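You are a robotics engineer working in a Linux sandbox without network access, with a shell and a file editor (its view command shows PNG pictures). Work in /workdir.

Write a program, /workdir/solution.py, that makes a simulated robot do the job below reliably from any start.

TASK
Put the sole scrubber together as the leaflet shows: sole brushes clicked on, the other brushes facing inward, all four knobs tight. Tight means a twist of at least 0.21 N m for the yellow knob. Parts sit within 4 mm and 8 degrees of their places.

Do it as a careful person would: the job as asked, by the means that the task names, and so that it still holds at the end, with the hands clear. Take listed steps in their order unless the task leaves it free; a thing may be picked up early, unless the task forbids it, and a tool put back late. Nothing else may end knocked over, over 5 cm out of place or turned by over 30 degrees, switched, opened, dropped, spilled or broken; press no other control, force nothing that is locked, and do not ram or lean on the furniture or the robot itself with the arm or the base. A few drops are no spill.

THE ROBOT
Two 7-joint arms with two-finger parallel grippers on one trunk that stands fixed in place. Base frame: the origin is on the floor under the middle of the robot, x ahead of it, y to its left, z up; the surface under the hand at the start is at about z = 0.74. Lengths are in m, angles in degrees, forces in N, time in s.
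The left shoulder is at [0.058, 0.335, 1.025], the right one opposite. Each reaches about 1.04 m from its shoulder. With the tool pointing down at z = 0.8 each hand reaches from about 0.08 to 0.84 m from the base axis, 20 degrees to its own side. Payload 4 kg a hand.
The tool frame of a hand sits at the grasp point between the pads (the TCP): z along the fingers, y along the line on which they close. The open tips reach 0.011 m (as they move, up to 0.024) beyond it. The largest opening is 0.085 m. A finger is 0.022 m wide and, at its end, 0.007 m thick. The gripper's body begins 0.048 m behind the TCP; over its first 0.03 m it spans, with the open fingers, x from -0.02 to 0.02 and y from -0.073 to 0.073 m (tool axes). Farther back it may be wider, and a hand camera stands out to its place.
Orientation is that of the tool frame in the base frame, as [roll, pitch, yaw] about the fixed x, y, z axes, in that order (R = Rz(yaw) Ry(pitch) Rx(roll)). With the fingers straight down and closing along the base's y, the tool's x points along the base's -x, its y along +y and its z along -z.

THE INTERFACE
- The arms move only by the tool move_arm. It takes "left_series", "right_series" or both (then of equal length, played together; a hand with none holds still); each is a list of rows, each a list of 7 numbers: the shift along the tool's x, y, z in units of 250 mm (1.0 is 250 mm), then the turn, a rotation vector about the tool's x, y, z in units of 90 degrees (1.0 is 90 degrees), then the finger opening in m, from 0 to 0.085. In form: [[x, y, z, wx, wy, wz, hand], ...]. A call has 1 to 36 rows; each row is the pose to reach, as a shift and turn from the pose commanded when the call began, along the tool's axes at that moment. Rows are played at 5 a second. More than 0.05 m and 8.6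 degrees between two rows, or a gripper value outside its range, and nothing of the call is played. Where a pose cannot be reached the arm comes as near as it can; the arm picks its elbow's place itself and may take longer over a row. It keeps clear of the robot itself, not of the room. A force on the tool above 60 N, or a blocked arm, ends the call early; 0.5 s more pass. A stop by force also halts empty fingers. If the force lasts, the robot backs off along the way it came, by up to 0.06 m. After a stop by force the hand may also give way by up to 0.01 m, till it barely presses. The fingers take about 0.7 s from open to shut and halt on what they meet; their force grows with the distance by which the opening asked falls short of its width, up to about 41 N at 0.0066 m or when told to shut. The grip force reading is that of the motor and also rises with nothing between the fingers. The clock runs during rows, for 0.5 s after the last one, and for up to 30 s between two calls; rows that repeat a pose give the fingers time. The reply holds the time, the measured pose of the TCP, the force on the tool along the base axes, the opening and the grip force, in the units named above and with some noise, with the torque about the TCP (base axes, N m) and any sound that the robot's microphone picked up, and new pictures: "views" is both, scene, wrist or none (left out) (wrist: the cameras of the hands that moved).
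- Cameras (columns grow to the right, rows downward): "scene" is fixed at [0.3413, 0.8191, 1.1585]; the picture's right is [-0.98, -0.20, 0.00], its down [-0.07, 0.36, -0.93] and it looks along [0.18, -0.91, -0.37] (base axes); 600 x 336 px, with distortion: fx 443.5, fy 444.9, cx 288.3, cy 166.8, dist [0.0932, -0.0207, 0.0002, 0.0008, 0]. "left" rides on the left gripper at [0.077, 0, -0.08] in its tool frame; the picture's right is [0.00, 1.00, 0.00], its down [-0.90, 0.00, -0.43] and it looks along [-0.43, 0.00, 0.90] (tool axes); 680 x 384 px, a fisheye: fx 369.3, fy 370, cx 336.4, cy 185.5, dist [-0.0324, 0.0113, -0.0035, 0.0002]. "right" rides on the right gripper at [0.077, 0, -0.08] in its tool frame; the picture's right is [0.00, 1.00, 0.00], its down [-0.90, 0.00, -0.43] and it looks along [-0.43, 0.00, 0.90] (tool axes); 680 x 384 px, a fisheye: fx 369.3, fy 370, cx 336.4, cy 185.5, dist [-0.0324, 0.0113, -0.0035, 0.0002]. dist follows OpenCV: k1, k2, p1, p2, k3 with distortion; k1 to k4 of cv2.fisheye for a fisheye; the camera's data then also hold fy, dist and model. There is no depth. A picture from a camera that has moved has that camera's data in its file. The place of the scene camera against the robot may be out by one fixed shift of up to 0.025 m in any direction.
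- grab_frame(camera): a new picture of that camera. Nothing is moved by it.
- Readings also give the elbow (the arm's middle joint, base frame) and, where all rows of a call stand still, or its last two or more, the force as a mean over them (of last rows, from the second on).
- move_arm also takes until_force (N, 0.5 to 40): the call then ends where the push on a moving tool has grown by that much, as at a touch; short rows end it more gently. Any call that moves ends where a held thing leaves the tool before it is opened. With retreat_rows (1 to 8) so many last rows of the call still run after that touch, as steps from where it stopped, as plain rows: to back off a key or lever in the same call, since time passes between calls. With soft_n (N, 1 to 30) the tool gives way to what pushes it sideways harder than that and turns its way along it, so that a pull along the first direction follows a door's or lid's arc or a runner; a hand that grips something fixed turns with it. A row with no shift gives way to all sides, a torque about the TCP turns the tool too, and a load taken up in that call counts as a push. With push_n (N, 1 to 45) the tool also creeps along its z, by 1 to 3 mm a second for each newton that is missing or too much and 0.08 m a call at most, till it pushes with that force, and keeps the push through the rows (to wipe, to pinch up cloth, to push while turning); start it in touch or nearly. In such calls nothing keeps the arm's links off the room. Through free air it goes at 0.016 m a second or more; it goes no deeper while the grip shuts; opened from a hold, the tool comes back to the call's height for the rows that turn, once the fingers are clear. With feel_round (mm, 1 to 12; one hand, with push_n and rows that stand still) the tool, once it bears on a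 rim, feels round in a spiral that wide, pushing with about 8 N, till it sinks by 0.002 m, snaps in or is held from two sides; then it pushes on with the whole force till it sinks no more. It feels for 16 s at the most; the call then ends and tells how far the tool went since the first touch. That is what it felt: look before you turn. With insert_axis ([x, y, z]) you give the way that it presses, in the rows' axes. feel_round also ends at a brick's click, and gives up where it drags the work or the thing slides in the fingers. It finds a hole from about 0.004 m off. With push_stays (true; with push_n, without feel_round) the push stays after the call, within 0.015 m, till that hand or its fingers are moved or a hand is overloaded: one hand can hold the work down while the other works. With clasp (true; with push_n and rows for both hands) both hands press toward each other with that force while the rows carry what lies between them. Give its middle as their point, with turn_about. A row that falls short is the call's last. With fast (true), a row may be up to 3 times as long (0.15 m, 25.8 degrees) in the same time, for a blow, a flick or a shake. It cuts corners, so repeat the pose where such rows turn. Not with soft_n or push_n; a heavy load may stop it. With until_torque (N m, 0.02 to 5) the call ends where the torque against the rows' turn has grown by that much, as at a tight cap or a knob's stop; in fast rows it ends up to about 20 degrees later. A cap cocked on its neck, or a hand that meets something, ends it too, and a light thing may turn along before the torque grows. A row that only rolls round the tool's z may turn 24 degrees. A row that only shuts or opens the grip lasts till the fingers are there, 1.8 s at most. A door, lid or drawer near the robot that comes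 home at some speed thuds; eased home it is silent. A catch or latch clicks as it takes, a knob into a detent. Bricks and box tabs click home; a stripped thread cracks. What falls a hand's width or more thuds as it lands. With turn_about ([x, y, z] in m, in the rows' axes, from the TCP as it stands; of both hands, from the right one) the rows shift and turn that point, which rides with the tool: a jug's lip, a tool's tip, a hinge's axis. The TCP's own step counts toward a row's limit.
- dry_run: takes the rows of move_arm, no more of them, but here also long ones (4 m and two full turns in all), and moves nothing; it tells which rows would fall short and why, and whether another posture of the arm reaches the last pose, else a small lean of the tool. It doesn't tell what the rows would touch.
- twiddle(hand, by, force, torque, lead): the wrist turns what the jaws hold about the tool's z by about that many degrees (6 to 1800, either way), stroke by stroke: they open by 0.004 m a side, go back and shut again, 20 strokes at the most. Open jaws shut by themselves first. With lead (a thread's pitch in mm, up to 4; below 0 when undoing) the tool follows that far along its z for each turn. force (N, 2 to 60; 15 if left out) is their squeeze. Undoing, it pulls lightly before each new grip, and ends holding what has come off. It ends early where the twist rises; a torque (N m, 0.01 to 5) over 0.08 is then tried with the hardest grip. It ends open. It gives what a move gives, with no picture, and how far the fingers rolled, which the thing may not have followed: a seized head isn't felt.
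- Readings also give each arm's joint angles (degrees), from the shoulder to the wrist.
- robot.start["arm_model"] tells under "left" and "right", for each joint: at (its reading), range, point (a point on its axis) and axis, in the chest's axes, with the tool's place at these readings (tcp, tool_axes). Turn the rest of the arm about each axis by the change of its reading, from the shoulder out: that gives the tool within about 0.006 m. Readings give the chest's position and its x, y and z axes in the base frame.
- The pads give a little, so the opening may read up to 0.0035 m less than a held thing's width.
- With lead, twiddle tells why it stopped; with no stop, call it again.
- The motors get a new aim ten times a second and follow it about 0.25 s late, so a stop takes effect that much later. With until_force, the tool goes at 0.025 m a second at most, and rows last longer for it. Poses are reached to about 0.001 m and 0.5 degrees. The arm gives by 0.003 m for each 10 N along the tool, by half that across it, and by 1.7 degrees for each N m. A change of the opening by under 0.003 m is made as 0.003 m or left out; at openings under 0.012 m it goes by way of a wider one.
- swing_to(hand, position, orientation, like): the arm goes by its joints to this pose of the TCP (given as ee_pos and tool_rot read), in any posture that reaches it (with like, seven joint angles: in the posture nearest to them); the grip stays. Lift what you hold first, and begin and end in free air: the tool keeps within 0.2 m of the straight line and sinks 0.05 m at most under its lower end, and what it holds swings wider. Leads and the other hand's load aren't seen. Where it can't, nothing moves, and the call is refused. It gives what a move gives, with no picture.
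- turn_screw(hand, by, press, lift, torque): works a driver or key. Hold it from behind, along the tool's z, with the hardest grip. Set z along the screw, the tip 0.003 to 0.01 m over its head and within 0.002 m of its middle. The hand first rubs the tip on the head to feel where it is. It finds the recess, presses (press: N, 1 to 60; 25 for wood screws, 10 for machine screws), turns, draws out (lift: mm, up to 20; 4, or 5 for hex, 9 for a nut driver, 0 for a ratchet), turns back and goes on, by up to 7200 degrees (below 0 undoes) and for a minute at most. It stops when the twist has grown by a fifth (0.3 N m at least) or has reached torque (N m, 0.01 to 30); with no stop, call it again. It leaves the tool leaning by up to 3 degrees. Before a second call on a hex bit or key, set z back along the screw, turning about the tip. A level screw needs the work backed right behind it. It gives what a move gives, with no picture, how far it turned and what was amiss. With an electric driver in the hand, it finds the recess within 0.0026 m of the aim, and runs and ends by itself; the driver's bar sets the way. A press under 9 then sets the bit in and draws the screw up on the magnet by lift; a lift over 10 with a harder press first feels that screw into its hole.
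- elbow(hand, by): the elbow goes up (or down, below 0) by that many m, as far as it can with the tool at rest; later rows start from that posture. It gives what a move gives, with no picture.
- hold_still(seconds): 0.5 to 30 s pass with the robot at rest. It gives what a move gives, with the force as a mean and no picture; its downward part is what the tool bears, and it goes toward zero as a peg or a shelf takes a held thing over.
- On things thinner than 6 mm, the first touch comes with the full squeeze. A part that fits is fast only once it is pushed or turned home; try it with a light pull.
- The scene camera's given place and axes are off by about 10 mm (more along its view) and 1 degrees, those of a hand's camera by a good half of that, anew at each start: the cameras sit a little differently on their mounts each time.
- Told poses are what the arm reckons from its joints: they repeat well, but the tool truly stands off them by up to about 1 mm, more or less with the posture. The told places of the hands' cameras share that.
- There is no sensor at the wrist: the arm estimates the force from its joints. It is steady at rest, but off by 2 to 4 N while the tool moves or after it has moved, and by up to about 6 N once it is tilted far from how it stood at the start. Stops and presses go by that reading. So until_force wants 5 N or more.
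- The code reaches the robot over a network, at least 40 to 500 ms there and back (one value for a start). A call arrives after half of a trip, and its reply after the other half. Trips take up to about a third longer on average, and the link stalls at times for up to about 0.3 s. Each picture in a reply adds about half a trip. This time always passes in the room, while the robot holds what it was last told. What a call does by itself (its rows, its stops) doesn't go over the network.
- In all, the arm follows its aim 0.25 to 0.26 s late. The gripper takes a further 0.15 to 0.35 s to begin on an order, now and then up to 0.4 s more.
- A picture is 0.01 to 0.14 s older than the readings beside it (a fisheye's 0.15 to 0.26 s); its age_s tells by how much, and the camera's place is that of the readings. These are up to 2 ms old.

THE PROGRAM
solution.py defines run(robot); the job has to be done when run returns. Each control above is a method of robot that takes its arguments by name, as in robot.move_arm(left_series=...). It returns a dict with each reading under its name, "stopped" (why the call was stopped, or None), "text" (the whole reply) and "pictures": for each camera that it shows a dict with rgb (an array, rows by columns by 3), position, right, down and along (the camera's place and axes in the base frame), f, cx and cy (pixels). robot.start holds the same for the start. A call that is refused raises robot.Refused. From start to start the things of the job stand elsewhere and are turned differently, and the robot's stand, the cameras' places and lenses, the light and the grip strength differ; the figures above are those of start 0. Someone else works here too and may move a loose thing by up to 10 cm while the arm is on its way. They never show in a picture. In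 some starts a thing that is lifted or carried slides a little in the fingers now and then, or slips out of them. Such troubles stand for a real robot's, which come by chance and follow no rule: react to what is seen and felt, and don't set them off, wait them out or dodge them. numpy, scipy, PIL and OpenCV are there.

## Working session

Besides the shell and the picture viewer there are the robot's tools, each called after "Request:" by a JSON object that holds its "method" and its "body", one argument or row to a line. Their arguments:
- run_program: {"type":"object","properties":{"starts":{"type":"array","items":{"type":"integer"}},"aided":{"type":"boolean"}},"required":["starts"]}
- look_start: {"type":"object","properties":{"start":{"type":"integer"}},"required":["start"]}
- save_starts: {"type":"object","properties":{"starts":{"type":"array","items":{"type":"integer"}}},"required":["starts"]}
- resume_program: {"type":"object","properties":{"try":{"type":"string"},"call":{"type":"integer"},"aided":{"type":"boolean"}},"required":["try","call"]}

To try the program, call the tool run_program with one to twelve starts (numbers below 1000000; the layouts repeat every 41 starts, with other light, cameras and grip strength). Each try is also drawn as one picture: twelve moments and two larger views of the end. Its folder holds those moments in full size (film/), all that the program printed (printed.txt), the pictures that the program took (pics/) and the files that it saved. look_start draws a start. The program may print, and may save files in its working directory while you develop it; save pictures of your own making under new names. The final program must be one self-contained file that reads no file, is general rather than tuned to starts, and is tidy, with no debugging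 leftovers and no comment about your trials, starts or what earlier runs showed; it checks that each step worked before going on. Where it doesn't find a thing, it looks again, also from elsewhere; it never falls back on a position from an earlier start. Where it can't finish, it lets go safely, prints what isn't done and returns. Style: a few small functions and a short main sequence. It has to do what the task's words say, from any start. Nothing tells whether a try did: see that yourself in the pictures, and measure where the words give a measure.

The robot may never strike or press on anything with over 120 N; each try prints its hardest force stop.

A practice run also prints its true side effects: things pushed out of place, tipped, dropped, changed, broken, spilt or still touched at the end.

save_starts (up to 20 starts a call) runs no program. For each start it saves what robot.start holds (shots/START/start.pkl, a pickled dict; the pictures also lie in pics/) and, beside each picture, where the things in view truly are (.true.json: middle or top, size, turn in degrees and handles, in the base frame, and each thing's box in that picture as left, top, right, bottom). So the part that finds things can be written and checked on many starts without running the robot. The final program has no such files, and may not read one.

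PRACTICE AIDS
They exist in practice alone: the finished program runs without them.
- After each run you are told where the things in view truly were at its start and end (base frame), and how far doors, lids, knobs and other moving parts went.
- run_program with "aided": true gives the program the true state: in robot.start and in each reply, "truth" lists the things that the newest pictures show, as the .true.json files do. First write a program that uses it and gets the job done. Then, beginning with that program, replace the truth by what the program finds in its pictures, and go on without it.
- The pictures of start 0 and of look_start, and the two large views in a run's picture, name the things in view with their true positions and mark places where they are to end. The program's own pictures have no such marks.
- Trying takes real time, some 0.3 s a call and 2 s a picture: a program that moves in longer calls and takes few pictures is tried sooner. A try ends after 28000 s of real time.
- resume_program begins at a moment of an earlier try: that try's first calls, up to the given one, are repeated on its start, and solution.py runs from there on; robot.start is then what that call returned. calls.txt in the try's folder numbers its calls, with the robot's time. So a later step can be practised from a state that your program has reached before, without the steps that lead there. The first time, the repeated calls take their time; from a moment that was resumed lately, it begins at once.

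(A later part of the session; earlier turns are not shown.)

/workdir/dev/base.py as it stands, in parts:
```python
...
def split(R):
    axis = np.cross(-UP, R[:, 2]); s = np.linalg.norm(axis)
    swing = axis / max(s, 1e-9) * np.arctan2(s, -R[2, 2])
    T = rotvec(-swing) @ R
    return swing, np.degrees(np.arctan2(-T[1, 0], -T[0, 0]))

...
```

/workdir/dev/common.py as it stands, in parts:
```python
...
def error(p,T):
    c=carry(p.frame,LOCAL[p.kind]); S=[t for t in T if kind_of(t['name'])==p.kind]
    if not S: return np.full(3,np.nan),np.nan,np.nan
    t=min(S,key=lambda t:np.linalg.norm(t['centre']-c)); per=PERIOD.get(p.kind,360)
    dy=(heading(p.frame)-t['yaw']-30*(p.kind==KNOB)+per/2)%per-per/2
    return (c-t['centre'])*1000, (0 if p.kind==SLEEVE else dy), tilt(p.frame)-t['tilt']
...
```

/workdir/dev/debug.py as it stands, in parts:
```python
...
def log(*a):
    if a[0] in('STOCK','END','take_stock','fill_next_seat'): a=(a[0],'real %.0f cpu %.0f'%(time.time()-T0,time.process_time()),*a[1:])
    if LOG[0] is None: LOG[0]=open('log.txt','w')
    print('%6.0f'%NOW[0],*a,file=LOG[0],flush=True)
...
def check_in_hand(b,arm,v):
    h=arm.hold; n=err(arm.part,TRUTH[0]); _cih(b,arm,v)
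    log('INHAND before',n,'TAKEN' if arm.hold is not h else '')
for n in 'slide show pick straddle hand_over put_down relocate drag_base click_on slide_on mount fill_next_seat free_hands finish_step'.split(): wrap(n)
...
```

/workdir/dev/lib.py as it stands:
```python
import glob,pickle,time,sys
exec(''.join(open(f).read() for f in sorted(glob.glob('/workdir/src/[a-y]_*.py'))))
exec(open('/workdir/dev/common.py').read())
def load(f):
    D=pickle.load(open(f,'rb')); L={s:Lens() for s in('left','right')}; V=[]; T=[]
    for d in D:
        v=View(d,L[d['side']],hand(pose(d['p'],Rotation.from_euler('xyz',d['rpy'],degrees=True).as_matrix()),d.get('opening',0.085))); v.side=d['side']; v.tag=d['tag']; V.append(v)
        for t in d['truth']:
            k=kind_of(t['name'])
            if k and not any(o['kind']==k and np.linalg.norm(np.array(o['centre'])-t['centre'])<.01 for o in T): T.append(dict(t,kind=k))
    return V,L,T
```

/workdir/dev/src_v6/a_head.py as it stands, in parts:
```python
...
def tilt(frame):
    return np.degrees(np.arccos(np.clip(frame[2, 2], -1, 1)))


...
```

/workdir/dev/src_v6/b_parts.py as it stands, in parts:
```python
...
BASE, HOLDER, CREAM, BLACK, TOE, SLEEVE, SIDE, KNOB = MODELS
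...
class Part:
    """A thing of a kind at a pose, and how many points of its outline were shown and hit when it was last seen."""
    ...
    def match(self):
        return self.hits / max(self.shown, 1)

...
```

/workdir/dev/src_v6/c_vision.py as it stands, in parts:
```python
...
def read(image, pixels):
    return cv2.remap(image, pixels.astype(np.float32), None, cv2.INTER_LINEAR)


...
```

```bash
cd /workdir && sed -n '/CHOSE toe/,$p' runs/054_start137/log.txt | sed 's/stopped in row \([0-9]*\) ([a-z]* hand): the force on the tool changed.*/TOUCH \1/; s/  */ /g' | cut -c1-200 | grep -v " swing "; for r in runs/04[12456]*; do echo -n "${r: -2} "; sed -n '/mount toe/,/SLID toe/p' $r/log.txt | grep -E "INHAND|CHECK|SLID" | sed 's/ *[0-9]* //; s/ m0[^ ]*//; s/CHECK base moved/B/; s/INHAND before/H/; s/SLID toe brush/S/' | tr '\n' '|' | cut -c1-230; echo; done
```

```text
 308 CHOSE toe brush [0.584 0.352 0.756] left p0 right p42 cost 7.5
 308 pick toe brush
 310 #141 move_ l [0.6219, 0.1207, 0.8924] [-180, 0, 2] w 0.0852 F [-1, 0, 0] J [0, 0, -22] 
 311 #142 move_ l [0.6216, 0.1215, 0.9407] [-180, 0, 2] w 0.0852 F [1, 0, -1] J [0, 0, -22] 
 319 #144 look l pic29
 319 CHECK toe brush moved 1.2 0.7,-0.0,-3.5 y1 t-2 m0.95/95 
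 321 #145 move_ l [0.584, 0.3529, 0.8669] [-180, 0, -108] w 0.0852 F [1, 0, 0] J [-1, 1, 110] 
 322 #146 move_ l [0.5834, 0.3531, 0.8274] [180, 0, -107] w 0.0852 F [-1, 0, 0] J [-1, 1, 110] 
 322 #147 look l pic30
 322 CHECK toe brush moved 0.3 0.6,0.2,-3.5 y1 t-2 m0.81/95 
 323 #148 move_ l [0.5839, 0.3533, 0.8136] [-180, 0, -107] w 0.0852 F [-1, 0, 0] J [-1, 1, 109] 
 323 straddle left toe brush
 324 #149 move_ l [0.5901, 0.3513, 0.7992] [170, 0, -108] w 0.0852 F [-1, 1, 0] J [1, 3, 107] 
 326 #150 move_ l {'until_force': 6} [0.591, 0.3506, 0.7839] [170, 0, -108] w 0.0852 F [-1, 0, 0] J [1, 3, 107] 
 328 #151 move_ l [0.5837, 0.3535, 0.7842] [170, 0, -108] w 0.0852 F [-1, 0, 0] J [1, 3, 107] 
 333 #152 move_ l {'until_force': 15} [0.5779, 0.3549, 0.7771] [-180, 0, -107] w 0.0852 F [0, 0, -1] J [0, 0, 110] 
 334 #153 move_ l {'until_force': 15} [0.5767, 0.3556, 0.7721] [-180, 0, -107] w 0.0852 F [-1, 0, -1] J [-1, 0, 110] 
 335 #154 move_ l [0.5774, 0.3553, 0.773] [-180, 0, -107] w 0.0852 F [-1, 0, 0] J [-1, 0, 110] 
 337 #155 move_ l [0.5778, 0.3553, 0.9033] [-180, 0, -107] w 0.0852 F [0, 1, -1] J [-1, 0, 110] 
 337 hand_over left
 337 show left
 342 #156 move_ l [0.5804, 0.0297, 0.9888] [158, 0, 0] w 0.0852 F [-1, 1, -2] J [14, -32, -6] 
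 345 #158 look r pic31
 345 CHECK toe brush moved 2.8 -2.4,-1.6,-4.3 y0 t-2 m0.78/112 
 345 INHAND before 0.4,-1.3,-3.7 y0 t-2 m0.81/95 TAKEN
 351 #160 move_ l [0.5334, -0.0174, 1.0207] [143, -28, -33] w 0.0852 F [-1, 3, -2] J [-4, -50, 52] 
 356 #162 move_ r [0.5356, -0.1446, 1.122] [-135, 0, 0] w 0.0404 F [1, 1, -2] J [-3, -44, 11] 
 356 #163 look r pic32
 356 CHECK toe brush moved 0.8 -2.4,-1.6,-4.1 y0 t-2 m0.81/134 
 358 #164 move_ r [0.536, -0.1057, 1.0833] [-135, 0, 0] w 0.0404 F [3, 2, 0] J [-5, -45, 13] 
 358 #165 look r pic33
 358 CHECK toe brush moved 0.7 -3.1,-1.7,-4.1 y0 t-2 m0.68/131 
 359 #166 move_ r [0.5348, -0.0947, 1.0735] [-135, 0, 0] w 0.0404 F [1, 1, 0] J [-5, -45, 12] 
 362 #167 move_ r {'until_force': 6} [0.5349, -0.0669, 1.0447] [-135, 0, 0] w 0.0404 F [2, 1, -1] J [-6, -46, 13] 
 364 #168 move_ r [0.535, -0.0667, 1.0454] [-135, -1, 0] w 0.032 F [1, 2, 1] J [-6, -47, 14] 
 365 #169 move_ l [0.5339, -0.0172, 1.0214] [143, -28, -33] w 0.0852 F [0, 3, -1] J [-4, -50, 52] 
 368 #170 move_ l [0.5335, 0.018, 1.056] [143, -28, -33] w 0.0852 F [-1, 0, -2] J [-3, -48, 51] 
 370 #171 move_ l [0.5333, 0.1537, 1.0925] [143, -28, -33] w 0.0852 F [-1, 1, 0] J [-1, -45, 58] 
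 370 mount toe brush
 370 show right
 376 #173 move_ r [0.5796, -0.0303, 0.9887] [-158, 0, 0] w 0.032 F [1, -1, 0] J [3, -24, -11] 
 379 #175 look l pic34
 379 CHECK toe brush moved 3.7 0.2,-2.2,0.1 y1 t0 m0.98/86 
 379 INHAND before -2.6,-1.3,-2.2 y1 t0 m0.68/131 TAKEN
 386 #177 move_ r [0.7203, 0.0385, 0.9494] [180, 42, -89] w 0.032 F [2, 1, -1] J [8, -49, -92] 
 388 #178 move_ r [0.7205, 0.039, 1.0092] [180, 42, -89] w 0.032 F [3, 1, 0] J [8, -48, -100] 
 388 #179 look r pic35
 388 CHECK base moved 4.9 -2.5,-2.9,0.0 y-0 t0 m0.91/97 
 390 #180 move_ r [0.7162, 0.037, 0.9368] [180, 42, -88] w 0.032 F [1, -1, -1] J [10, -51, -90] 
 391 #181 move_ r [0.7166, 0.0374, 0.8731] [-180, 42, -88] w 0.032 F [2, 0, -1] J [8, -52, -84] 
 391 #182 look r pic36
 391 CHECK base moved 0.6 -3.1,-3.1,0.0 y-1 t0 m0.81/37 
 392 #183 move_ r [0.7159, 0.0366, 0.8704] [-180, 42, -89] w 0.032 F [2, 1, -2] J [8, -52, -84] 
 392 slide_on right
 397 #184 move_ r {'until_force': 6} [0.7155, 0.0367, 0.8529] [180, 42, -89] w 0.032 F [2, 0, -1] J [8, -52, -82] 
 399 #185 move_ r {'until_force': 6} [0.7159, 0.0364, 0.837] [180, 42, -89] w 0.032 F [1, 2, 0] J [7, -53, -81] TOUCH 8
 399 SLID toe brush True [ 0.2 -0.1 -0.5] turn 0.4
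 399 finish_step toe brush right
 400 #186 move_ r [0.7159, 0.0363, 0.8369] [180, 42, -89] w 0.0412 F [2, 0, -1] J [7, -53, -81] 
 402 #187 move_ r [0.7167, -0.0041, 0.8815] [180, 42, -89] w 0.0412 F [2, 2, -2] J [7, -52, -81] 
 402 #188 look r pic37
 402 SEATED toe brush miss 4.4 -3.6,1.2,0.5 y1 t1 m0.85/121
 404 #189 move_ r [0.7166, -0.0039, 0.8936] [180, 42, -89] w 0.0412 F [1, 2, -2] J [7, -51, -82] 
 404 END real 316 cpu 29
42 CHECK toe brush moved 0.6 1.2,0.4,-0.4 y-0 t-0 |H 1.3,0.6,0.1 y-0 t-0 |B 1.7 0.8,-1.0,0.0 y-0 t0 |CHECK toe brush moved 1.1 -0.7,0.2,0.7 y0 t-1 |H 0.2,0.6,1.3 y0 t-1 |B 0.5 0.9,-0.5,0.0 y-1 t0 |S True [-3.3  1.8  1.1] turn 2.0|

44 CHECK toe brush moved 4.3 0.3,-1.6,0.2 y-0 t1 |H -2.3,-1.8,0.6 y1 t-1 TAKEN|B 1.2 -0.7,-1.1,0.0 y0 t0 |CHECK toe brush moved 0.0 -1.0,-1.3,1.0 y0 t-1 AGAINST|H -1.0,-1.3,1.0 y0 t-1 |B 0.1 -0.8,-1.1,0.0 y0 t0 |S True [0.4 0.4 1. ] 

46 CHECK toe brush moved 2.2 1.0,0.2,1.1 y1 t0 |H 0.3,-0.4,-0.3 y0 t-0 |B 2.6 1.4,3.0,0.0 y-0 t0 |CHECK toe brush moved 0.0 -1.0,0.1,-0.4 y0 t0 |H -1.0,0.1,-0.4 y0 t0 |B 0.0 1.4,3.0,0.0 y-0 t0 AGAINST|CHECK toe brush moved 1.1 -0.3,1

51 CHECK toe brush moved 1.3 0.5,-1.2,-0.4 y-0 t0 |H 1.6,-1.3,-0.1 y-0 t0 |B 1.3 1.2,-1.6,0.0 y-0 t0 |CHECK toe brush moved 1.6 -0.8,0.4,0.2 y0 t-1 |H -0.9,-1.0,-0.6 y0 t-1 |B 0.0 1.2,-1.6,0.0 y-0 t0 AGAINST|CHECK toe brush moved 1.0

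43 CHECK toe brush moved 1.9 0.6,-1.9,1.0 y1 t-1 m1.00/82 |H -0.8,-1.3,-0.4 y1 t-1 |B 1.2 -0.8,0.7,0.0 y-0 t0 |CHECK toe brush moved 3.9 -1.6,4.2,0.3 y0 t0 |H -1.7,0.4,1.0 y0 t0 TAKEN|B 0.4 -0.7,0.4,0.0 y-1 t0 |S True [-0.5  3.9  0. 

45 CHECK toe brush moved 2.1 0.3,-1.3,-1.4 y0 t-0 |H 2.2,-1.8,-0.2 y0 t-0 |B 2.0 1.3,0.2,0.0 y0 t0 |CHECK toe brush moved 2.0 -0.8,-0.6,0.5 y0 t0 |H -0.8,-2.5,-0.3 y0 t0 |B 0.9 0.5,-0.1,0.0 y-1 t0 |S True [-0.5  0.1 -0.7] turn 0.6|

47 CHECK toe brush moved 5.9 -1.4,0.4,-0.7 y-0 t-0 |H 3.3,-0.9,2.6 y-0 t-0 TAKEN|B 1.0 0.8,0.2,0.0 y0 t0 |CHECK toe brush moved 9.9 -0.8,2.2,8.0 y0 t0 |H -0.8,-0.9,-1.4 y0 t0 TAKEN|B 0.4 1.0,0.6,0.0 y0 t0 |S True [-2.3  2.5 -1.5] tur

48 CHECK toe brush moved 1.6 0.6,-0.7,-0.7 y1 t1 |H -1.5,-0.9,-0.4 y0 t1 |B 1.1 1.0,-0.5,0.0 y-0 t0 |CHECK toe brush moved 0.0 -1.0,1.0,-0.2 y0 t-1 AGAINST|H -1.0,1.0,-0.2 y0 t-1 |B 0.3 0.8,-0.8,0.0 y-1 t0 |S True [-0.2  1.3  0.9] tu

49 CHECK toe brush moved 2.3 -0.6,0.8,0.4 y-0 t0 |H 1.1,1.4,-1.0 y-0 t0 |B 1.6 1.9,0.7,0.0 y1 t0 |CHECK toe brush moved 20.2 -0.6,0.9,19.6 y0 t0 |H -0.4,1.2,-0.6 y0 t0 |B 0.3 1.7,0.5,0.0 y1 t0 |S False [-1.5  2.1 -0.7] turn 1.5|

50 CHECK toe brush moved 3.4 2.2,-0.0,0.2 y1 t-0 |H -1.1,-0.4,1.1 y1 t0 TAKEN|B 2.1 -0.1,0.8,0.0 y0 t0 |CHECK toe brush moved 9.9 -1.3,8.5,-0.2 y0 t-1 |H -0.9,-1.4,-0.3 y0 t-1 TAKEN|B 0.2 -0.3,0.6,0.0 y-0 t0 |S False [ 0.3 -0.6 16.5]

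52 CHECK toe brush moved 1.3 0.9,1.1,1.4 y0 t-0 |H 1.1,1.6,0.1 y0 t-0 |B 1.1 2.4,-0.5,0.0 y-0 t0 |CHECK toe brush moved 4.4 -0.1,0.7,4.2 y-0 t0 |H 0.1,2.3,0.1 y-0 t0 |B 0.1 2.3,-0.5,0.0 y-0 t0 |S True [-2.4  0.5 -0.2] turn 1.3|

53 CHECK toe brush moved 3.6 -0.1,0.1,0.6 y-1 t-0 |H -2.5,-0.7,-1.4 y-1 t-1 TAKEN|B 2.2 -0.2,-1.1,0.0 y-0 t0 |CHECK toe brush moved 3.7 -1.8,-3.6,0.6 y-0 t-1 |H -1.8,0.0,0.8 y-0 t-1 |B 0.6 -0.6,-0.6,0.0 y-0 t0 |S True [-1.6 -0.1 -0.1

54 CHECK toe brush moved 2.2 0.9,1.8,-1.0 y-1 t-2 |H -1.3,1.3,-2.2 y-1 t-2 |B 1.6 -0.1,0.1,0.0 y-0 t0 |CHECK toe brush moved 1.2 -1.4,0.8,0.7 y-0 t-1 |H -1.4,-0.2,0.0 y-0 t-1 |B 0.9 -1.0,0.4,0.0 y0 t0 |S True [-0.4 -0.6 -0.8] turn 0.

55 CHECK toe brush moved 2.4 -0.4,-1.6,-1.7 y2 t-1 |H 1.4,-2.2,-0.3 y2 t-1 |B 2.6 2.1,1.9,0.0 y0 t0 |CHECK toe brush moved 2.7 -1.5,0.7,1.4 y1 t-1 |H -1.5,-0.8,-0.8 y1 t-1 |B 1.6 0.5,1.5,0.0 y-1 t0 |S True [-0.8 -3.2 -0.9] turn 1.8|

56 CHECK toe brush moved 3.3 -0.2,-1.0,-2.0 y1 t-1 m1.00/89 |H 0.8,-1.8,-0.2 y0 t0 TAKEN|B 2.3 0.5,0.1,0.0 y-1 t0 |B 0.8 -0.0,-0.5,0.0 y-1 t0 |S True [ 0.2  1.8 -1.7] turn 1.2|

58 CHECK toe brush moved 1.9 0.7,0.8,-1.0 y-0 t-0 |H -0.8,0.5,-0.3 y-0 t0 |B 1.0 1.2,0.2,0.0 y-0 t0 |B 0.2 1.1,-0.0,0.0 y0 t0 |S True [-1.3 -0.4 -0.5] turn 0.4|

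59 CHECK toe brush moved 2.6 0.5,-1.2,-1.1 y0 t-1 |H -2.2,-1.5,-0.4 y-0 t-0 TAKEN|B 0.3 -1.1,-0.5,0.0 y0 t0 |B 0.5 -1.2,-0.0,0.0 y-0 t0 |S True [-0.3 -0.1 -1.3] turn 0.7|

60 CHECK toe brush moved 0.6 -0.1,1.5,0.3 y0 t-0 |H 0.2,1.6,0.2 y0 t-0 |B 1.5 0.2,0.2,0.0 y-0 t0 |B 0.3 0.5,0.1,0.0 y-0 t0 |S True [-1.2  0.1 -0.6] turn 0.1|

61 CHECK toe brush moved 1.5 -0.3,1.2,0.9 y0 t0 |H 0.4,1.6,0.1 y-0 t0 |B 1.1 0.9,0.3,0.0 y-0 t0 |B 0.2 1.1,0.2,0.0 y-0 t0 |S True [-2.3  0.4 -1.2] turn 2.1|

62 CHECK toe brush moved 1.0 0.2,-0.4,-1.9 y1 t0 |H 0.4,-0.7,-1.0 y1 t0 |B 1.3 0.7,-0.5,0.0 y-0 t0 |B 0.2 0.5,-0.7,0.0 y-0 t0 |S True [-1.   1.7 -1.8] turn 1.3|

64 CHECK toe brush moved 8.2 0.4,0.3,-0.3 y-0 t-1 |H 1.7,3.3,7.2 y-0 t-0 TAKEN|B 3.5 3.8,1.4,0.0 y-1 t0 |B 0.0 3.8,1.4,0.0 y-1 t0 AGAINST|S True [-4.1 -0.7 -1.7] turn 1.2|

65 CHECK toe brush moved 0.7 0.8,-0.1,-0.5 y0 t-0 |H 0.0,-0.4,-1.2 y0 t0 |B 1.3 -0.3,-0.1,0.0 y-0 t0 |B 0.2 -0.4,-0.2,0.0 y0 t0 |S True [-3.6  0.5 -0.5] turn 2.2|

66 CHECK toe brush moved 17.2 0.7,1.3,0.3 y-0 t0 |H -1.2,7.4,15.2 y2 t3 TAKEN|B 1.8 0.2,1.7,0.0 y0 t0 |B 0.6 0.3,2.2,0.0 y0 t0 |S True [-0.2 -1.4  0.2] turn 0.7|

67 CHECK toe brush moved 1.6 0.5,0.6,1.7 y-0 t0 |H 0.9,0.0,0.3 y-0 t-0 |B 2.2 0.9,-0.2,0.0 y-1 t0 |B 0.0 0.9,-0.2,0.0 y-1 t0 AGAINST|S True [-4.3 -0.1 -0.6] turn 1.4|

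68 CHECK toe brush moved 5.5 1.3,-2.4,0.8 y-0 t0 |H -2.6,-1.2,-2.2 y0 t-0 TAKEN|B 2.7 -0.7,-2.9,0.0 y0 t0 |B 0.7 -1.4,-3.0,0.0 y-1 t0 |S True [ 0.1  1.  -0.4] turn 0.2|

70 CHECK toe brush moved 1.2 -0.0,1.0,0.1 y0 t-0 |H -1.3,1.1,0.5 y1 t0 |B 4.5 2.7,1.5,0.0 y-1 t0 |B 0.0 2.7,1.5,0.0 y-1 t0 AGAINST|S True [-4.5 -1.2  1.2] turn 1.0|

83 CHECK toe brush moved 1.9 -0.2,0.7,-0.6 y-0 t-0 |H 1.8,0.7,-0.4 y-0 t-0 |B 0.8 0.3,-1.2,0.0 y0 t0 |B 0.3 0.1,-1.5,0.0 y0 t0 |S True [1.2 3.5 0.5] turn 1.3|

85 CHECK toe brush moved 2.1 -1.9,-0.2,-2.2 y1 t-0 |H -3.1,0.5,-4.1 y1 t-0 |B 0.9 -1.1,0.5,0.0 y0 t0 |B 1.0 -2.0,0.2,0.0 y-0 t0 |S False [-0.8  0.9 15.9] turn 1.0|

92 CHECK toe brush moved 1.6 -0.3,-1.4,-1.3 y1 t-1 |H 0.7,-1.5,-1.2 y1 t-1 |B 1.8 -1.1,-1.9,0.0 y0 t0 |B 0.4 -1.2,-2.3,0.0 y-0 t0 |S True [ 0.   0.6 -0. ] turn 0.7|

97 CHECK toe brush moved 1.2 0.6,-0.3,-1.4 y1 t-0 |H -0.1,-0.6,-0.7 y-0 t1 TAKEN|B 2.2 -0.3,0.7,0.0 y-0 t0 |B 0.4 -0.7,0.6,0.0 y-0 t0 |S True [-0.  -0.8 -1.5] turn 0.9|
```

```bash
cd /workdir && cat > dev/t24.py <<'EOF'
exec(open('/workdir/dev/lib.py').read())
import re
rows=[]
for d in sorted(glob.glob('/workdir/runs/04[456]*'))+glob.glob('/workdir/runs/054*'):
    P=pickle.load(open(d+'/pics.pkl','rb')); L=open(d+'/log.txt').read().split('\n')
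    for i,l in enumerate(L):
        if 'slide_on' in l or 'click_on' in l:
            back=L[max(0,i-14):i]; pics=[int(m.group(1)) for x in back for m in [re.search(r'pic(\d+)',x)] if m]
            chk=[x for x in back if 'CHECK base' in x]
            if len(pics)<2 or len(chk)<2: continue
            kind=[x for x in L[:i] if re.match(r'\s*\d+ mount ',x)][-1].split()[2]
            o,n=P[pics[-2]],P[pics[-1]]
            if not any('base' in t['name'] for t in o['truth']): continue
            e=lambda p:error(Part(BASE,p['things'][0][1]),o['truth'])[0][:2]
            fin=np.array([float(x) for x in re.search(r'moved \S+ ([-\d.]+),([-\d.]+)',chk[-1]).groups()])
            rows.append((kind,180-tilt(n['tool']),e(o),e(n),fin,d[-3:]))
for kinds in (('toe',),('side',),('cream','black'),('sleeve','knob')):
  for lo,hi in((0,5),(5,25),(25,35),(35,70)):
    R=[r for r in rows if r[0] in kinds and lo<=r[1]<hi]
    if R:
        f=lambda k:'%.1f/%.1f'%(np.sqrt(np.mean([norm(k(r))**2 for r in R])),max(norm(k(r)) for r in R))
        print(kinds,lo,hi,len(R),'prior',f(lambda r:r[2]),'overview',f(lambda r:r[3]),'final',f(lambda r:r[4]),'blend',f(lambda r:(r[2]+r[4])/2))
for r in rows:
    if r[0]=='toe' and r[1]>35: print(r[5],round(r[1]),r[2].round(1),r[3].round(1),r[4])
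EOF
python3 dev/t24.py
```

```text
('toe',) 0 5 1 prior 0.5/0.5 overview 0.8/0.8 final 0.9/0.9 blend 0.3/0.3
('toe',) 5 25 10 prior 1.5/2.1 overview 1.4/2.1 final 1.4/2.2 blend 1.3/1.7
('toe',) 25 35 9 prior 1.7/2.3 overview 1.4/2.4 final 1.6/2.6 blend 1.4/2.3
('toe',) 35 70 8 prior 1.5/2.3 overview 2.8/4.0 final 2.8/4.4 blend 1.7/2.3
('side',) 0 5 31 prior 1.4/2.9 overview 1.4/2.3 final 1.5/2.5 blend 1.2/2.0
('side',) 5 25 14 prior 1.8/3.7 overview 2.0/3.7 final 2.0/3.7 blend 1.7/3.4
('cream', 'black') 0 5 44 prior 1.3/2.9 overview 1.4/2.5 final 1.4/2.5 blend 1.2/2.3
('cream', 'black') 5 25 25 prior 1.1/2.5 overview 1.3/2.9 final 1.3/2.9 blend 1.0/2.2
('sleeve', 'knob') 0 5 163 prior 1.6/4.0 overview 1.6/3.7 final 1.5/3.6 blend 1.3/3.3
('sleeve', 'knob') 5 25 11 prior 1.4/2.0 overview 1.1/2.0 final 1.1/1.9 blend 1.1/1.6
('sleeve', 'knob') 25 35 1 prior 0.3/0.3 overview 2.2/2.2 final 2.1/2.1 blend 1.2/1.2
t50 47 [-0.3  0.6] [0.6 1.5] [-0.1  1.6]
t50 38 [-0.1  1.6] [0.  0.8] [-0.2  1. ]
t55 42 [-0.2  0.6] [2.1 1.9] [0.5 1.5]
t64 42 [0.4 0.4] [3.8 1.4] [3.8 1.4]
t68 43 [ 1.7 -1.6] [-0.7 -2.9] [-1.4 -3. ]
t70 42 [-1.1 -1. ] [2.7 1.5] [2.7 1.5]
t85 47 [-2.   0.2] [-0.2  0.2] [-1.3  0.3]
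137 42 [ 1.8 -0.7] [-2.5 -2.9] [-3.1 -3.1]
```

```bash
cd /workdir && wc -l src/*.py && cat make.sh && cat src/a_head.py src/b_parts.py
```

```text
  102 src/a_head.py
  207 src/b_parts.py
  333 src/c_vision.py
  187 src/d_arm.py
  235 src/e_plan.py
  127 src/f_bench.py
  368 src/g_job.py
 1559 total
#!/bin/bash
# make.sh [dev]  -> solution.py
cd /workdir
cat src/[a-y]_*.py > solution.py
if [ -n "$1" ]; then cat dev/common.py dev/debug.py >> solution.py; echo "$2" >> solution.py; fi
python3 -m py_compile solution.py && wc -l solution.py
"""Puts the sole scrubber together with two arms, in the order of its leaflet."""
from collections import namedtuple
from functools import lru_cache
from itertools import islice, permutations, product, takewhile

import cv2
import numpy as np
from numpy.linalg import inv, norm
from scipy.spatial.transform import Rotation

TABLE = 0.74
HOVER = 0.857       # what hangs above this height clears the posts
CARRY = 0.87        # parts are carried over the bench at this height
TRANSIT = 0.93      # swings begin and end above this height
WIDEST = 0.085
STEEPEST = 124      # fingers that work on the bench point at least so many degrees away from straight up
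LEAD = 0.00125      # how far a knob sinks in a turn
ATTEMPTS = 16
FLOORS = TABLE + np.array([0, 0.014, 0.047])      # the table, the base's plate, the bristles of the sole brushes on it
X, Y, UP = np.eye(3)
ANY_WAY = np.eye(6)      # the three shifts and three turns that a fit may make
ON_TABLE, NO_WAY = ANY_WAY[:, [0, 1, 5]], ANY_WAY[:, :0]


class Trouble(Exception):
    """A step did not work out."""


def require(condition, complaint):
    if not condition:
        raise Trouble(complaint)


# ---------------------------------------------------------------- geometry

def unit(vector):
    return np.asarray(vector, float) / max(norm(vector), 1e-9)


def rot(axis, degrees):
    return cv2.Rodrigues(unit(axis) * np.radians(degrees))[0]


def pose(position=(0, 0, 0), turn=np.eye(3)):
    matrix = np.eye(4)
    matrix[:3, :3], matrix[:3, 3] = turn, position
    return matrix


def carry(frame, points):
    return np.asarray(points) @ frame[:3, :3].T + frame[:3, 3]


def shifted(frame, shift):
    return pose(frame[:3, 3] + shift, frame[:3, :3])


def backed(tool, distance):
    return shifted(tool, -distance * tool[:3, 2])


def turned(frame, axis, degrees, about):
    """The frame turned round an axis through a point."""
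    return pose(about, rot(axis, degrees)) @ shifted(frame, -about)


def turn_between(a, b):
    return np.degrees(norm(cv2.Rodrigues(a[:3, :3].T @ b[:3, :3])[0]))


def between(a, b, share):
    """The pose that share of the way from one pose to another."""
    turn = cv2.Rodrigues(a[:3, :3].T @ b[:3, :3])[0]
    return pose(a[:3, 3] * (1 - share) + b[:3, 3] * share, a[:3, :3] @ cv2.Rodrigues(turn * share)[0])


def gap(a, b):
    return norm(a[:3, 3] - b[:3, 3])


def tilt(frame):
    return np.degrees(np.arccos(np.clip(frame[2, 2], -1, 1)))


def heading(frame):
    return np.degrees(np.arctan2(frame[1, 0], frame[0, 0]))


def down(yaw, pitch=0.0):
    """Fingers down, camera on the side of yaw, fingertips leaning toward that side by pitch."""
    return rot(UP, yaw) @ np.diag([1.0, -1.0, -1.0]) @ rot(Y, pitch)


def ways_of(tool, numbers):
    """Some of the shifts along a tool's axes (0 to 2) and of the turns round them (3 to 5)."""
    return np.kron(np.eye(2), tool[:3, :3])[:, numbers]


def ramp(value, low, high):
    return np.clip((value - low) / (high - low), 0, 1)


# ---------------------------------------------------------------- the parts

class Solid:
    """An upright prism of one colour; its size and the middle of its underside are given in mm."""

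    def __init__(self, colour, size, foot=(0, 0, 0), sides=4, facing=0):
        self.colour, self.half, self.facing = colour, np.array(size) / 2000, facing
        self.middle = np.array(foot) / 1000 + UP * self.half[2]
        angles = (np.arange(sides) + (sides == 4) / 2) * 2 * np.pi / sides
        ring = np.c_[np.cos(angles), np.sin(angles), 0 * angles] * (2 ** 0.5 if sides == 4 else 1)
        self.corners = self.middle + np.r_[ring - UP, ring + UP] * self.half
        grid = np.array(list(product(*(np.linspace(-1, 1, int(length / 6) + 2) for length in size))))
        skin = grid[np.abs(grid).max(1) == 1]
        if sides != 4:
            skin[:, :2] /= np.maximum(norm(skin[:, :2], axis=1), 1)[:, None]
        self.skin = self.middle + skin * self.half


def spot(colour, diameter, place):
    """A round patch on the top of a part or, at height 0, on its underside."""
    return Solid(colour, (diameter, diameter, 0), place, 12, 1 if place[2] else -1)


POSTS = [(x, y) for y in (40, -64) for x in (-94.5, 94.5)]
STUDS = [(0, 33), (0, -57)]
MODELS = {
    'base': [Solid('green', (224, 220, 13)), Solid('green', (111, 26, 39), (0, 93, 0)),
             spot('hole', 12, (-47, -98, 13.5)), spot('hole', 12, (47, -98, 13.5)), spot('pale', 14, (0, -98, 13.5)),
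             *[Solid(None, (8, 8, 104), (x, y, 0)) for x, y in POSTS]],
    'holder': [Solid('black', (108, 30, 20))],
    'cream sole brush': [Solid('cream', (29, 150, 14)), Solid('cream', (24, 145, 21), (0, 0, 12))],
    'black sole brush': [Solid('black', (29, 150, 13)), Solid('black', (23, 143, 21), (0, 0, 12))],
    'toe brush': [Solid('wood', (90, 13, 85)), Solid('red', (76, 18, 37), (0, -15.5, 42))],
    'sleeve': [spot('bore', 11, (0, 0, 38)), Solid(None, (20, 20, 38), sides=12)],
    'side brush': [Solid('wood', (22, 147, 39.5), (-14, 0, 0)), Solid('blue', (27, 136, 31), (11, 0, 4)),
                   *[spot('hole', 11, (-14, y, z)) for y in (-52, 52) for z in (0, 39.5)]],
    'knob': [Solid('yellow', (33, 33, 12), (0, 0, 7), 6), Solid('yellow', (21, 21, 7), sides=12),
             spot('hole', 9, (0, 0, 19)), spot('hole', 9, (0, 0, 0))],
}
BASE, HOLDER, CREAM, BLACK, TOE, SLEEVE, SIDE, KNOB = MODELS
FALLEN_SLEEVE = [Solid('shine', (13, 13, 38), (-4, 0, 0), 12), MODELS[SLEEVE][1]]      # it mirrors the ceiling
PERIOD = {HOLDER: 180, CREAM: 180, BLACK: 180, SLEEVE: 30, KNOB: 60}      # a turn that leaves it looking the same

# The leaflet: each part, its place on the base, and how far it slides down into that place.
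Seat = namedtuple('Seat', 'kind frame slide')
LEAFLET = [Seat(kind, pose(np.array(place) / 1000, rot(UP, yaw)), slide / 1000) for kind, place, yaw, slide in [
    (CREAM, (0, -12, 14), 0, 7),
    *[(BLACK, (x, -12, 14), 0, 7) for x in (47, -47)],
    (TOE, (0, 93, 18), 0, 22),
    *[(SLEEVE, (x, y, 14), 0, 90) for x, y in POSTS],
    *[(SIDE, (x, -12, 53), yaw, 51) for x, yaw in ((80.5, 180), (-80.5, 0))],
    *[(KNOB, (x, y, 100), 0, 4) for x, y in POSTS]]]


class Part:
    """A thing of a kind at a pose, and how many points of its outline were shown and hit when it was last seen."""

    def __init__(self, kind, frame, shape=None):
        self.kind, self.frame, self.shape = kind, frame, shape or MODELS[kind]
        self.hits = self.shown = 0

    @property
    def solids(self):
        return FALLEN_SLEEVE if self.kind == SLEEVE and self.frame[2, 2] < 0.7 else self.shape

    @property
    def match(self):
        return self.hits / max(self.shown, 1)

    @property
    def corners(self):
        return carry(self.frame, np.vstack([solid.corners for solid in self.solids]))

    @property
    def skin(self):
        return carry(self.frame, np.vstack([solid.skin for solid in self.solids if not solid.facing]))

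    @property
    def middle(self):
        corners = self.corners
        return (corners.min(0) + corners.max(0)) / 2

    def distance(self, points):
        """How near the points come to the boxes round its solids; below 0 inside."""
        local = self.frame[:3, :3].T @ np.reshape(points - self.frame[:3, 3], (-1, 3)).T
        return min((np.abs(local - solid.middle[:, None]) - solid.half[:, None]).max(0).min(initial=1)
                   for solid in self.solids)


def resting(kind, turn, place=(0, 0), floor=TABLE):
    """A part turned like that, on a floor (an upright toe brush as high as in its holder) with its middle over place."""
    part = Part(kind, pose(turn=turn))
    floor += 0.0035 * (kind == TOE and tilt(part.frame) < 1)
    part.frame[:3, 3] = *(place[:2] - part.middle[:2]), floor - part.corners[:, 2].min()
    return part


def toppled(part):
    return tilt(part.frame) > 35


def twins(kind, frame):
    """The poses in which a part lies just as it does in this one."""
    frames = [frame @ pose(turn=rot(UP, turn)) for turn in range(0, 360, PERIOD.get(kind, 360))]
    if kind in (SLEEVE, SIDE) and abs(frame[2, 2]) < 0.7:
        frames += [twin @ turned(np.eye(4), X, 180, UP * 0.0195) for twin in frames]
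    return frames


def finger_reach(opening):
    """How far the fingertips stand beyond the TCP."""
    return 0.057 * np.sqrt(1 - ((opening / 2 - 0.0055) / 0.057) ** 2) - 0.033


@lru_cache(maxsize=None)
def hand_solids(millimetres):
    """Boxes round a gripper at that opening: six for the fingers, then its palm, wrist, camera and plug."""
    half, tip = millimetres / 2, finger_reach(millimetres / 1000) * 1000
    knuckle = max(half + 32, 50)
    finger = [(22, half + 9, tip - 20, tip), (24, half + 15, tip - 40, tip - 20), (38, knuckle, -48, tip - 40)]
    return [*[Solid(None, (width, outer - half, front - back), (0, side * (outer + half) / 2, back))
              for width, outer, back, front in finger for side in (1, -1)],
            Solid(None, (40, 2 * max(knuckle, 60), 120), (0, 0, -168)),
            Solid(None, (84, 84, 180), (0, 0, -248)), Solid(None, (60, 50, 62), (70, 0, -130)),
            Solid(None, (24, 46, 46), (-50, 0, -127))]


def hand(tool, opening):
    return Part('hand', tool, hand_solids(round(opening * 1000)))


# ---------------------------------------------------------------- rests and grips

# A way to lie on the table, upright first: the part's turn, the solids that show from above, and how to pinch it:
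# the hand's yaw, the width between the pads, how high the fingertips end, and where, from the part's middle (mm).
Rest = namedtuple('Rest', 'turn telling yaw width lowest places', defaults=[(0,), 0, 0, 0, ()])
UPRIGHT, ENDS = np.eye(3), [(0, 48), (0, -48)]
RESTS = {
    BASE: [Rest(UPRIGHT)],
    HOLDER: [Rest(UPRIGHT)],
    CREAM: [Rest(UPRIGHT, (0,), 90, 28, 4, [(0, 0), (0, 12), (0, -12)]),
            Rest(rot(Y, 96), (0, 1), 90, 35, 6, ENDS), Rest(rot(Y, 180), (0,), 90, 28, 12, ENDS)],
    TOE: [Rest(UPRIGHT, (0, 1), 0, 32, 58, [(x, 0) for x in (0, 20, -20, 31, -31)]),
          Rest(rot(X, 90)), Rest(rot(X, 67)), Rest(rot(X, -90), (0, 1), 0, 37, 15, [(22, 18), (-22, 18)])],
    SLEEVE: [Rest(UPRIGHT, (0,), 0, 20, 21, [(0, 0)]), Rest(rot(Y, 90), (0,), 0, 20, 1.5, [(0, 0)])],
    SIDE: [Rest(UPRIGHT, (0, 1), 90, 50, 12, [(0, 0), (0, 15), (0, -15)]),
           Rest(rot(Y, 90), (0,), 90, 40, 18, ENDS), Rest(rot(Y, -90), (1,), 90, 40, 6, ENDS)],
    KNOB: [Rest(UPRIGHT, (0,), 90, 31, 4, [(0, 0)]), Rest(rot(Y, 63), (0, 1), 0, 31, 2, [(2, 0)]),
           Rest(rot(Y, 90), (0, 1), 0, 31, 1.5, [(7, 0)]), Rest(rot(X, 90), (0, 1), 90, 31, 1.5, [(0, -7)]),
           Rest(rot(Y, 180), (0,), 90, 31, 1.5, [(0, 2), (0, -2)])],
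}
RESTS[BLACK] = RESTS[CREAM]
TOE_BACK = 0.007      # from the middle of the toe brush's plate to its back

# A grip: the tool's pose in the part's frame, the width between the pads, the opening on the way in, a cost, what it is
# good for (to 'mount' the part, to 'pass' it to the other hand, or only to 'move' it), and how the pads square it up.
Grip = namedtuple('Grip', 'frame width opening cost use squaring', defaults=[np.eye(4)])


@lru_cache(maxsize=None)
def pinches(kind, number):
    """Grips from above on a part in one of its rests, straight down or leaning round the line of closing."""
    rest, small = RESTS[kind][number], kind in (KNOB, SLEEVE)
    model, width, grips = resting(kind, rest.turn if small else rest.turn.round()), rest.width / 1000, []
    use, room = ('move' if small else 'pass', 0.014) if number else ('mount', 0.01)
    pitches = (0, 20, -20, 40, -40, 50, -50) if number else (0, 10, -10, 20, -20, 30, -30, 42, -42)
    for pitch, place, flip in product(pitches, rest.places, (0, 180)):
        turn = down(rest.yaw + flip, pitch)
        pad = np.array([*place, rest.lowest + np.abs(turn[2]) @ (11, 0, 10)]) / 1000 + UP * TABLE
        tool = pose(pad - turn[:, 2] * (finger_reach(width) - 0.01), turn)
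        if Part('hand', tool, hand_solids(rest.width)[6:]).distance(model.skin) > 0.004:
            frame = inv(model.frame) @ tool
            cost = (180 - tilt(frame)) / 10 if use == 'move' else abs(pitch) / 30 + 0.3 * any(place)
            grips.append(Grip(frame, width, width + room, cost, use))
    return grips


@lru_cache(maxsize=None)
def makeshifts(kind):
    """Pinches for moving an upright brush that is far off or hemmed in: askew, high up or near an end."""
    grips = []
    for grip, roll in product(pinches(kind, 0)[:2], (10, -10, 20, -20)):
        slope, askew = np.sin(np.radians(abs(roll))), turned(np.eye(4), X, roll, UP * 0.012)
        frame = shifted(grip.frame @ askew, UP * slope * 0.025)
        grips.append(Grip(frame, grip.width + slope * 0.008, grip.opening + slope * 0.03, 2 + abs(roll) / 10, 'move', askew))
    for grip, (along, up) in product(pinches(kind, 0)[::3] if kind != TOE else [], ((0, 0.014), (0.04, 0), (-0.04, 0))):
        grips.append(grip._replace(frame=shifted(grip.frame, (0, along, up)), cost=grip.cost + 2, use='move'))
    return grips


@lru_cache(maxsize=None)
def spans():
    """Grips on the back of the toe brush, across its whole length, which the fingers only just span."""
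    return [Grip(pose((x, TOE_BACK - 0.009 + finger_reach(WIDEST), 0.0425), rot(X, -90) @ down(yaw)),
                 WIDEST, WIDEST, 1 + abs(x) * 80, 'pass') for x in (0, 0.008, -0.008, 0.016, -0.016) for yaw in (0, 180)]


def grips_on(part):
    """The grips of the rest that the part's pose is nearest to."""
    number = int(np.argmax([rest.turn[2] @ part.frame[2, :3] for rest in RESTS[part.kind]]))
    if part.kind in (KNOB, SLEEVE):
        return pinches(part.kind, number)
    if part.kind == TOE and number in (1, 2):
        return spans() + pinches(TOE, 0) + makeshifts(TOE)
    return pinches(part.kind, number) if number else pinches(part.kind, 0) + makeshifts(part.kind)
```

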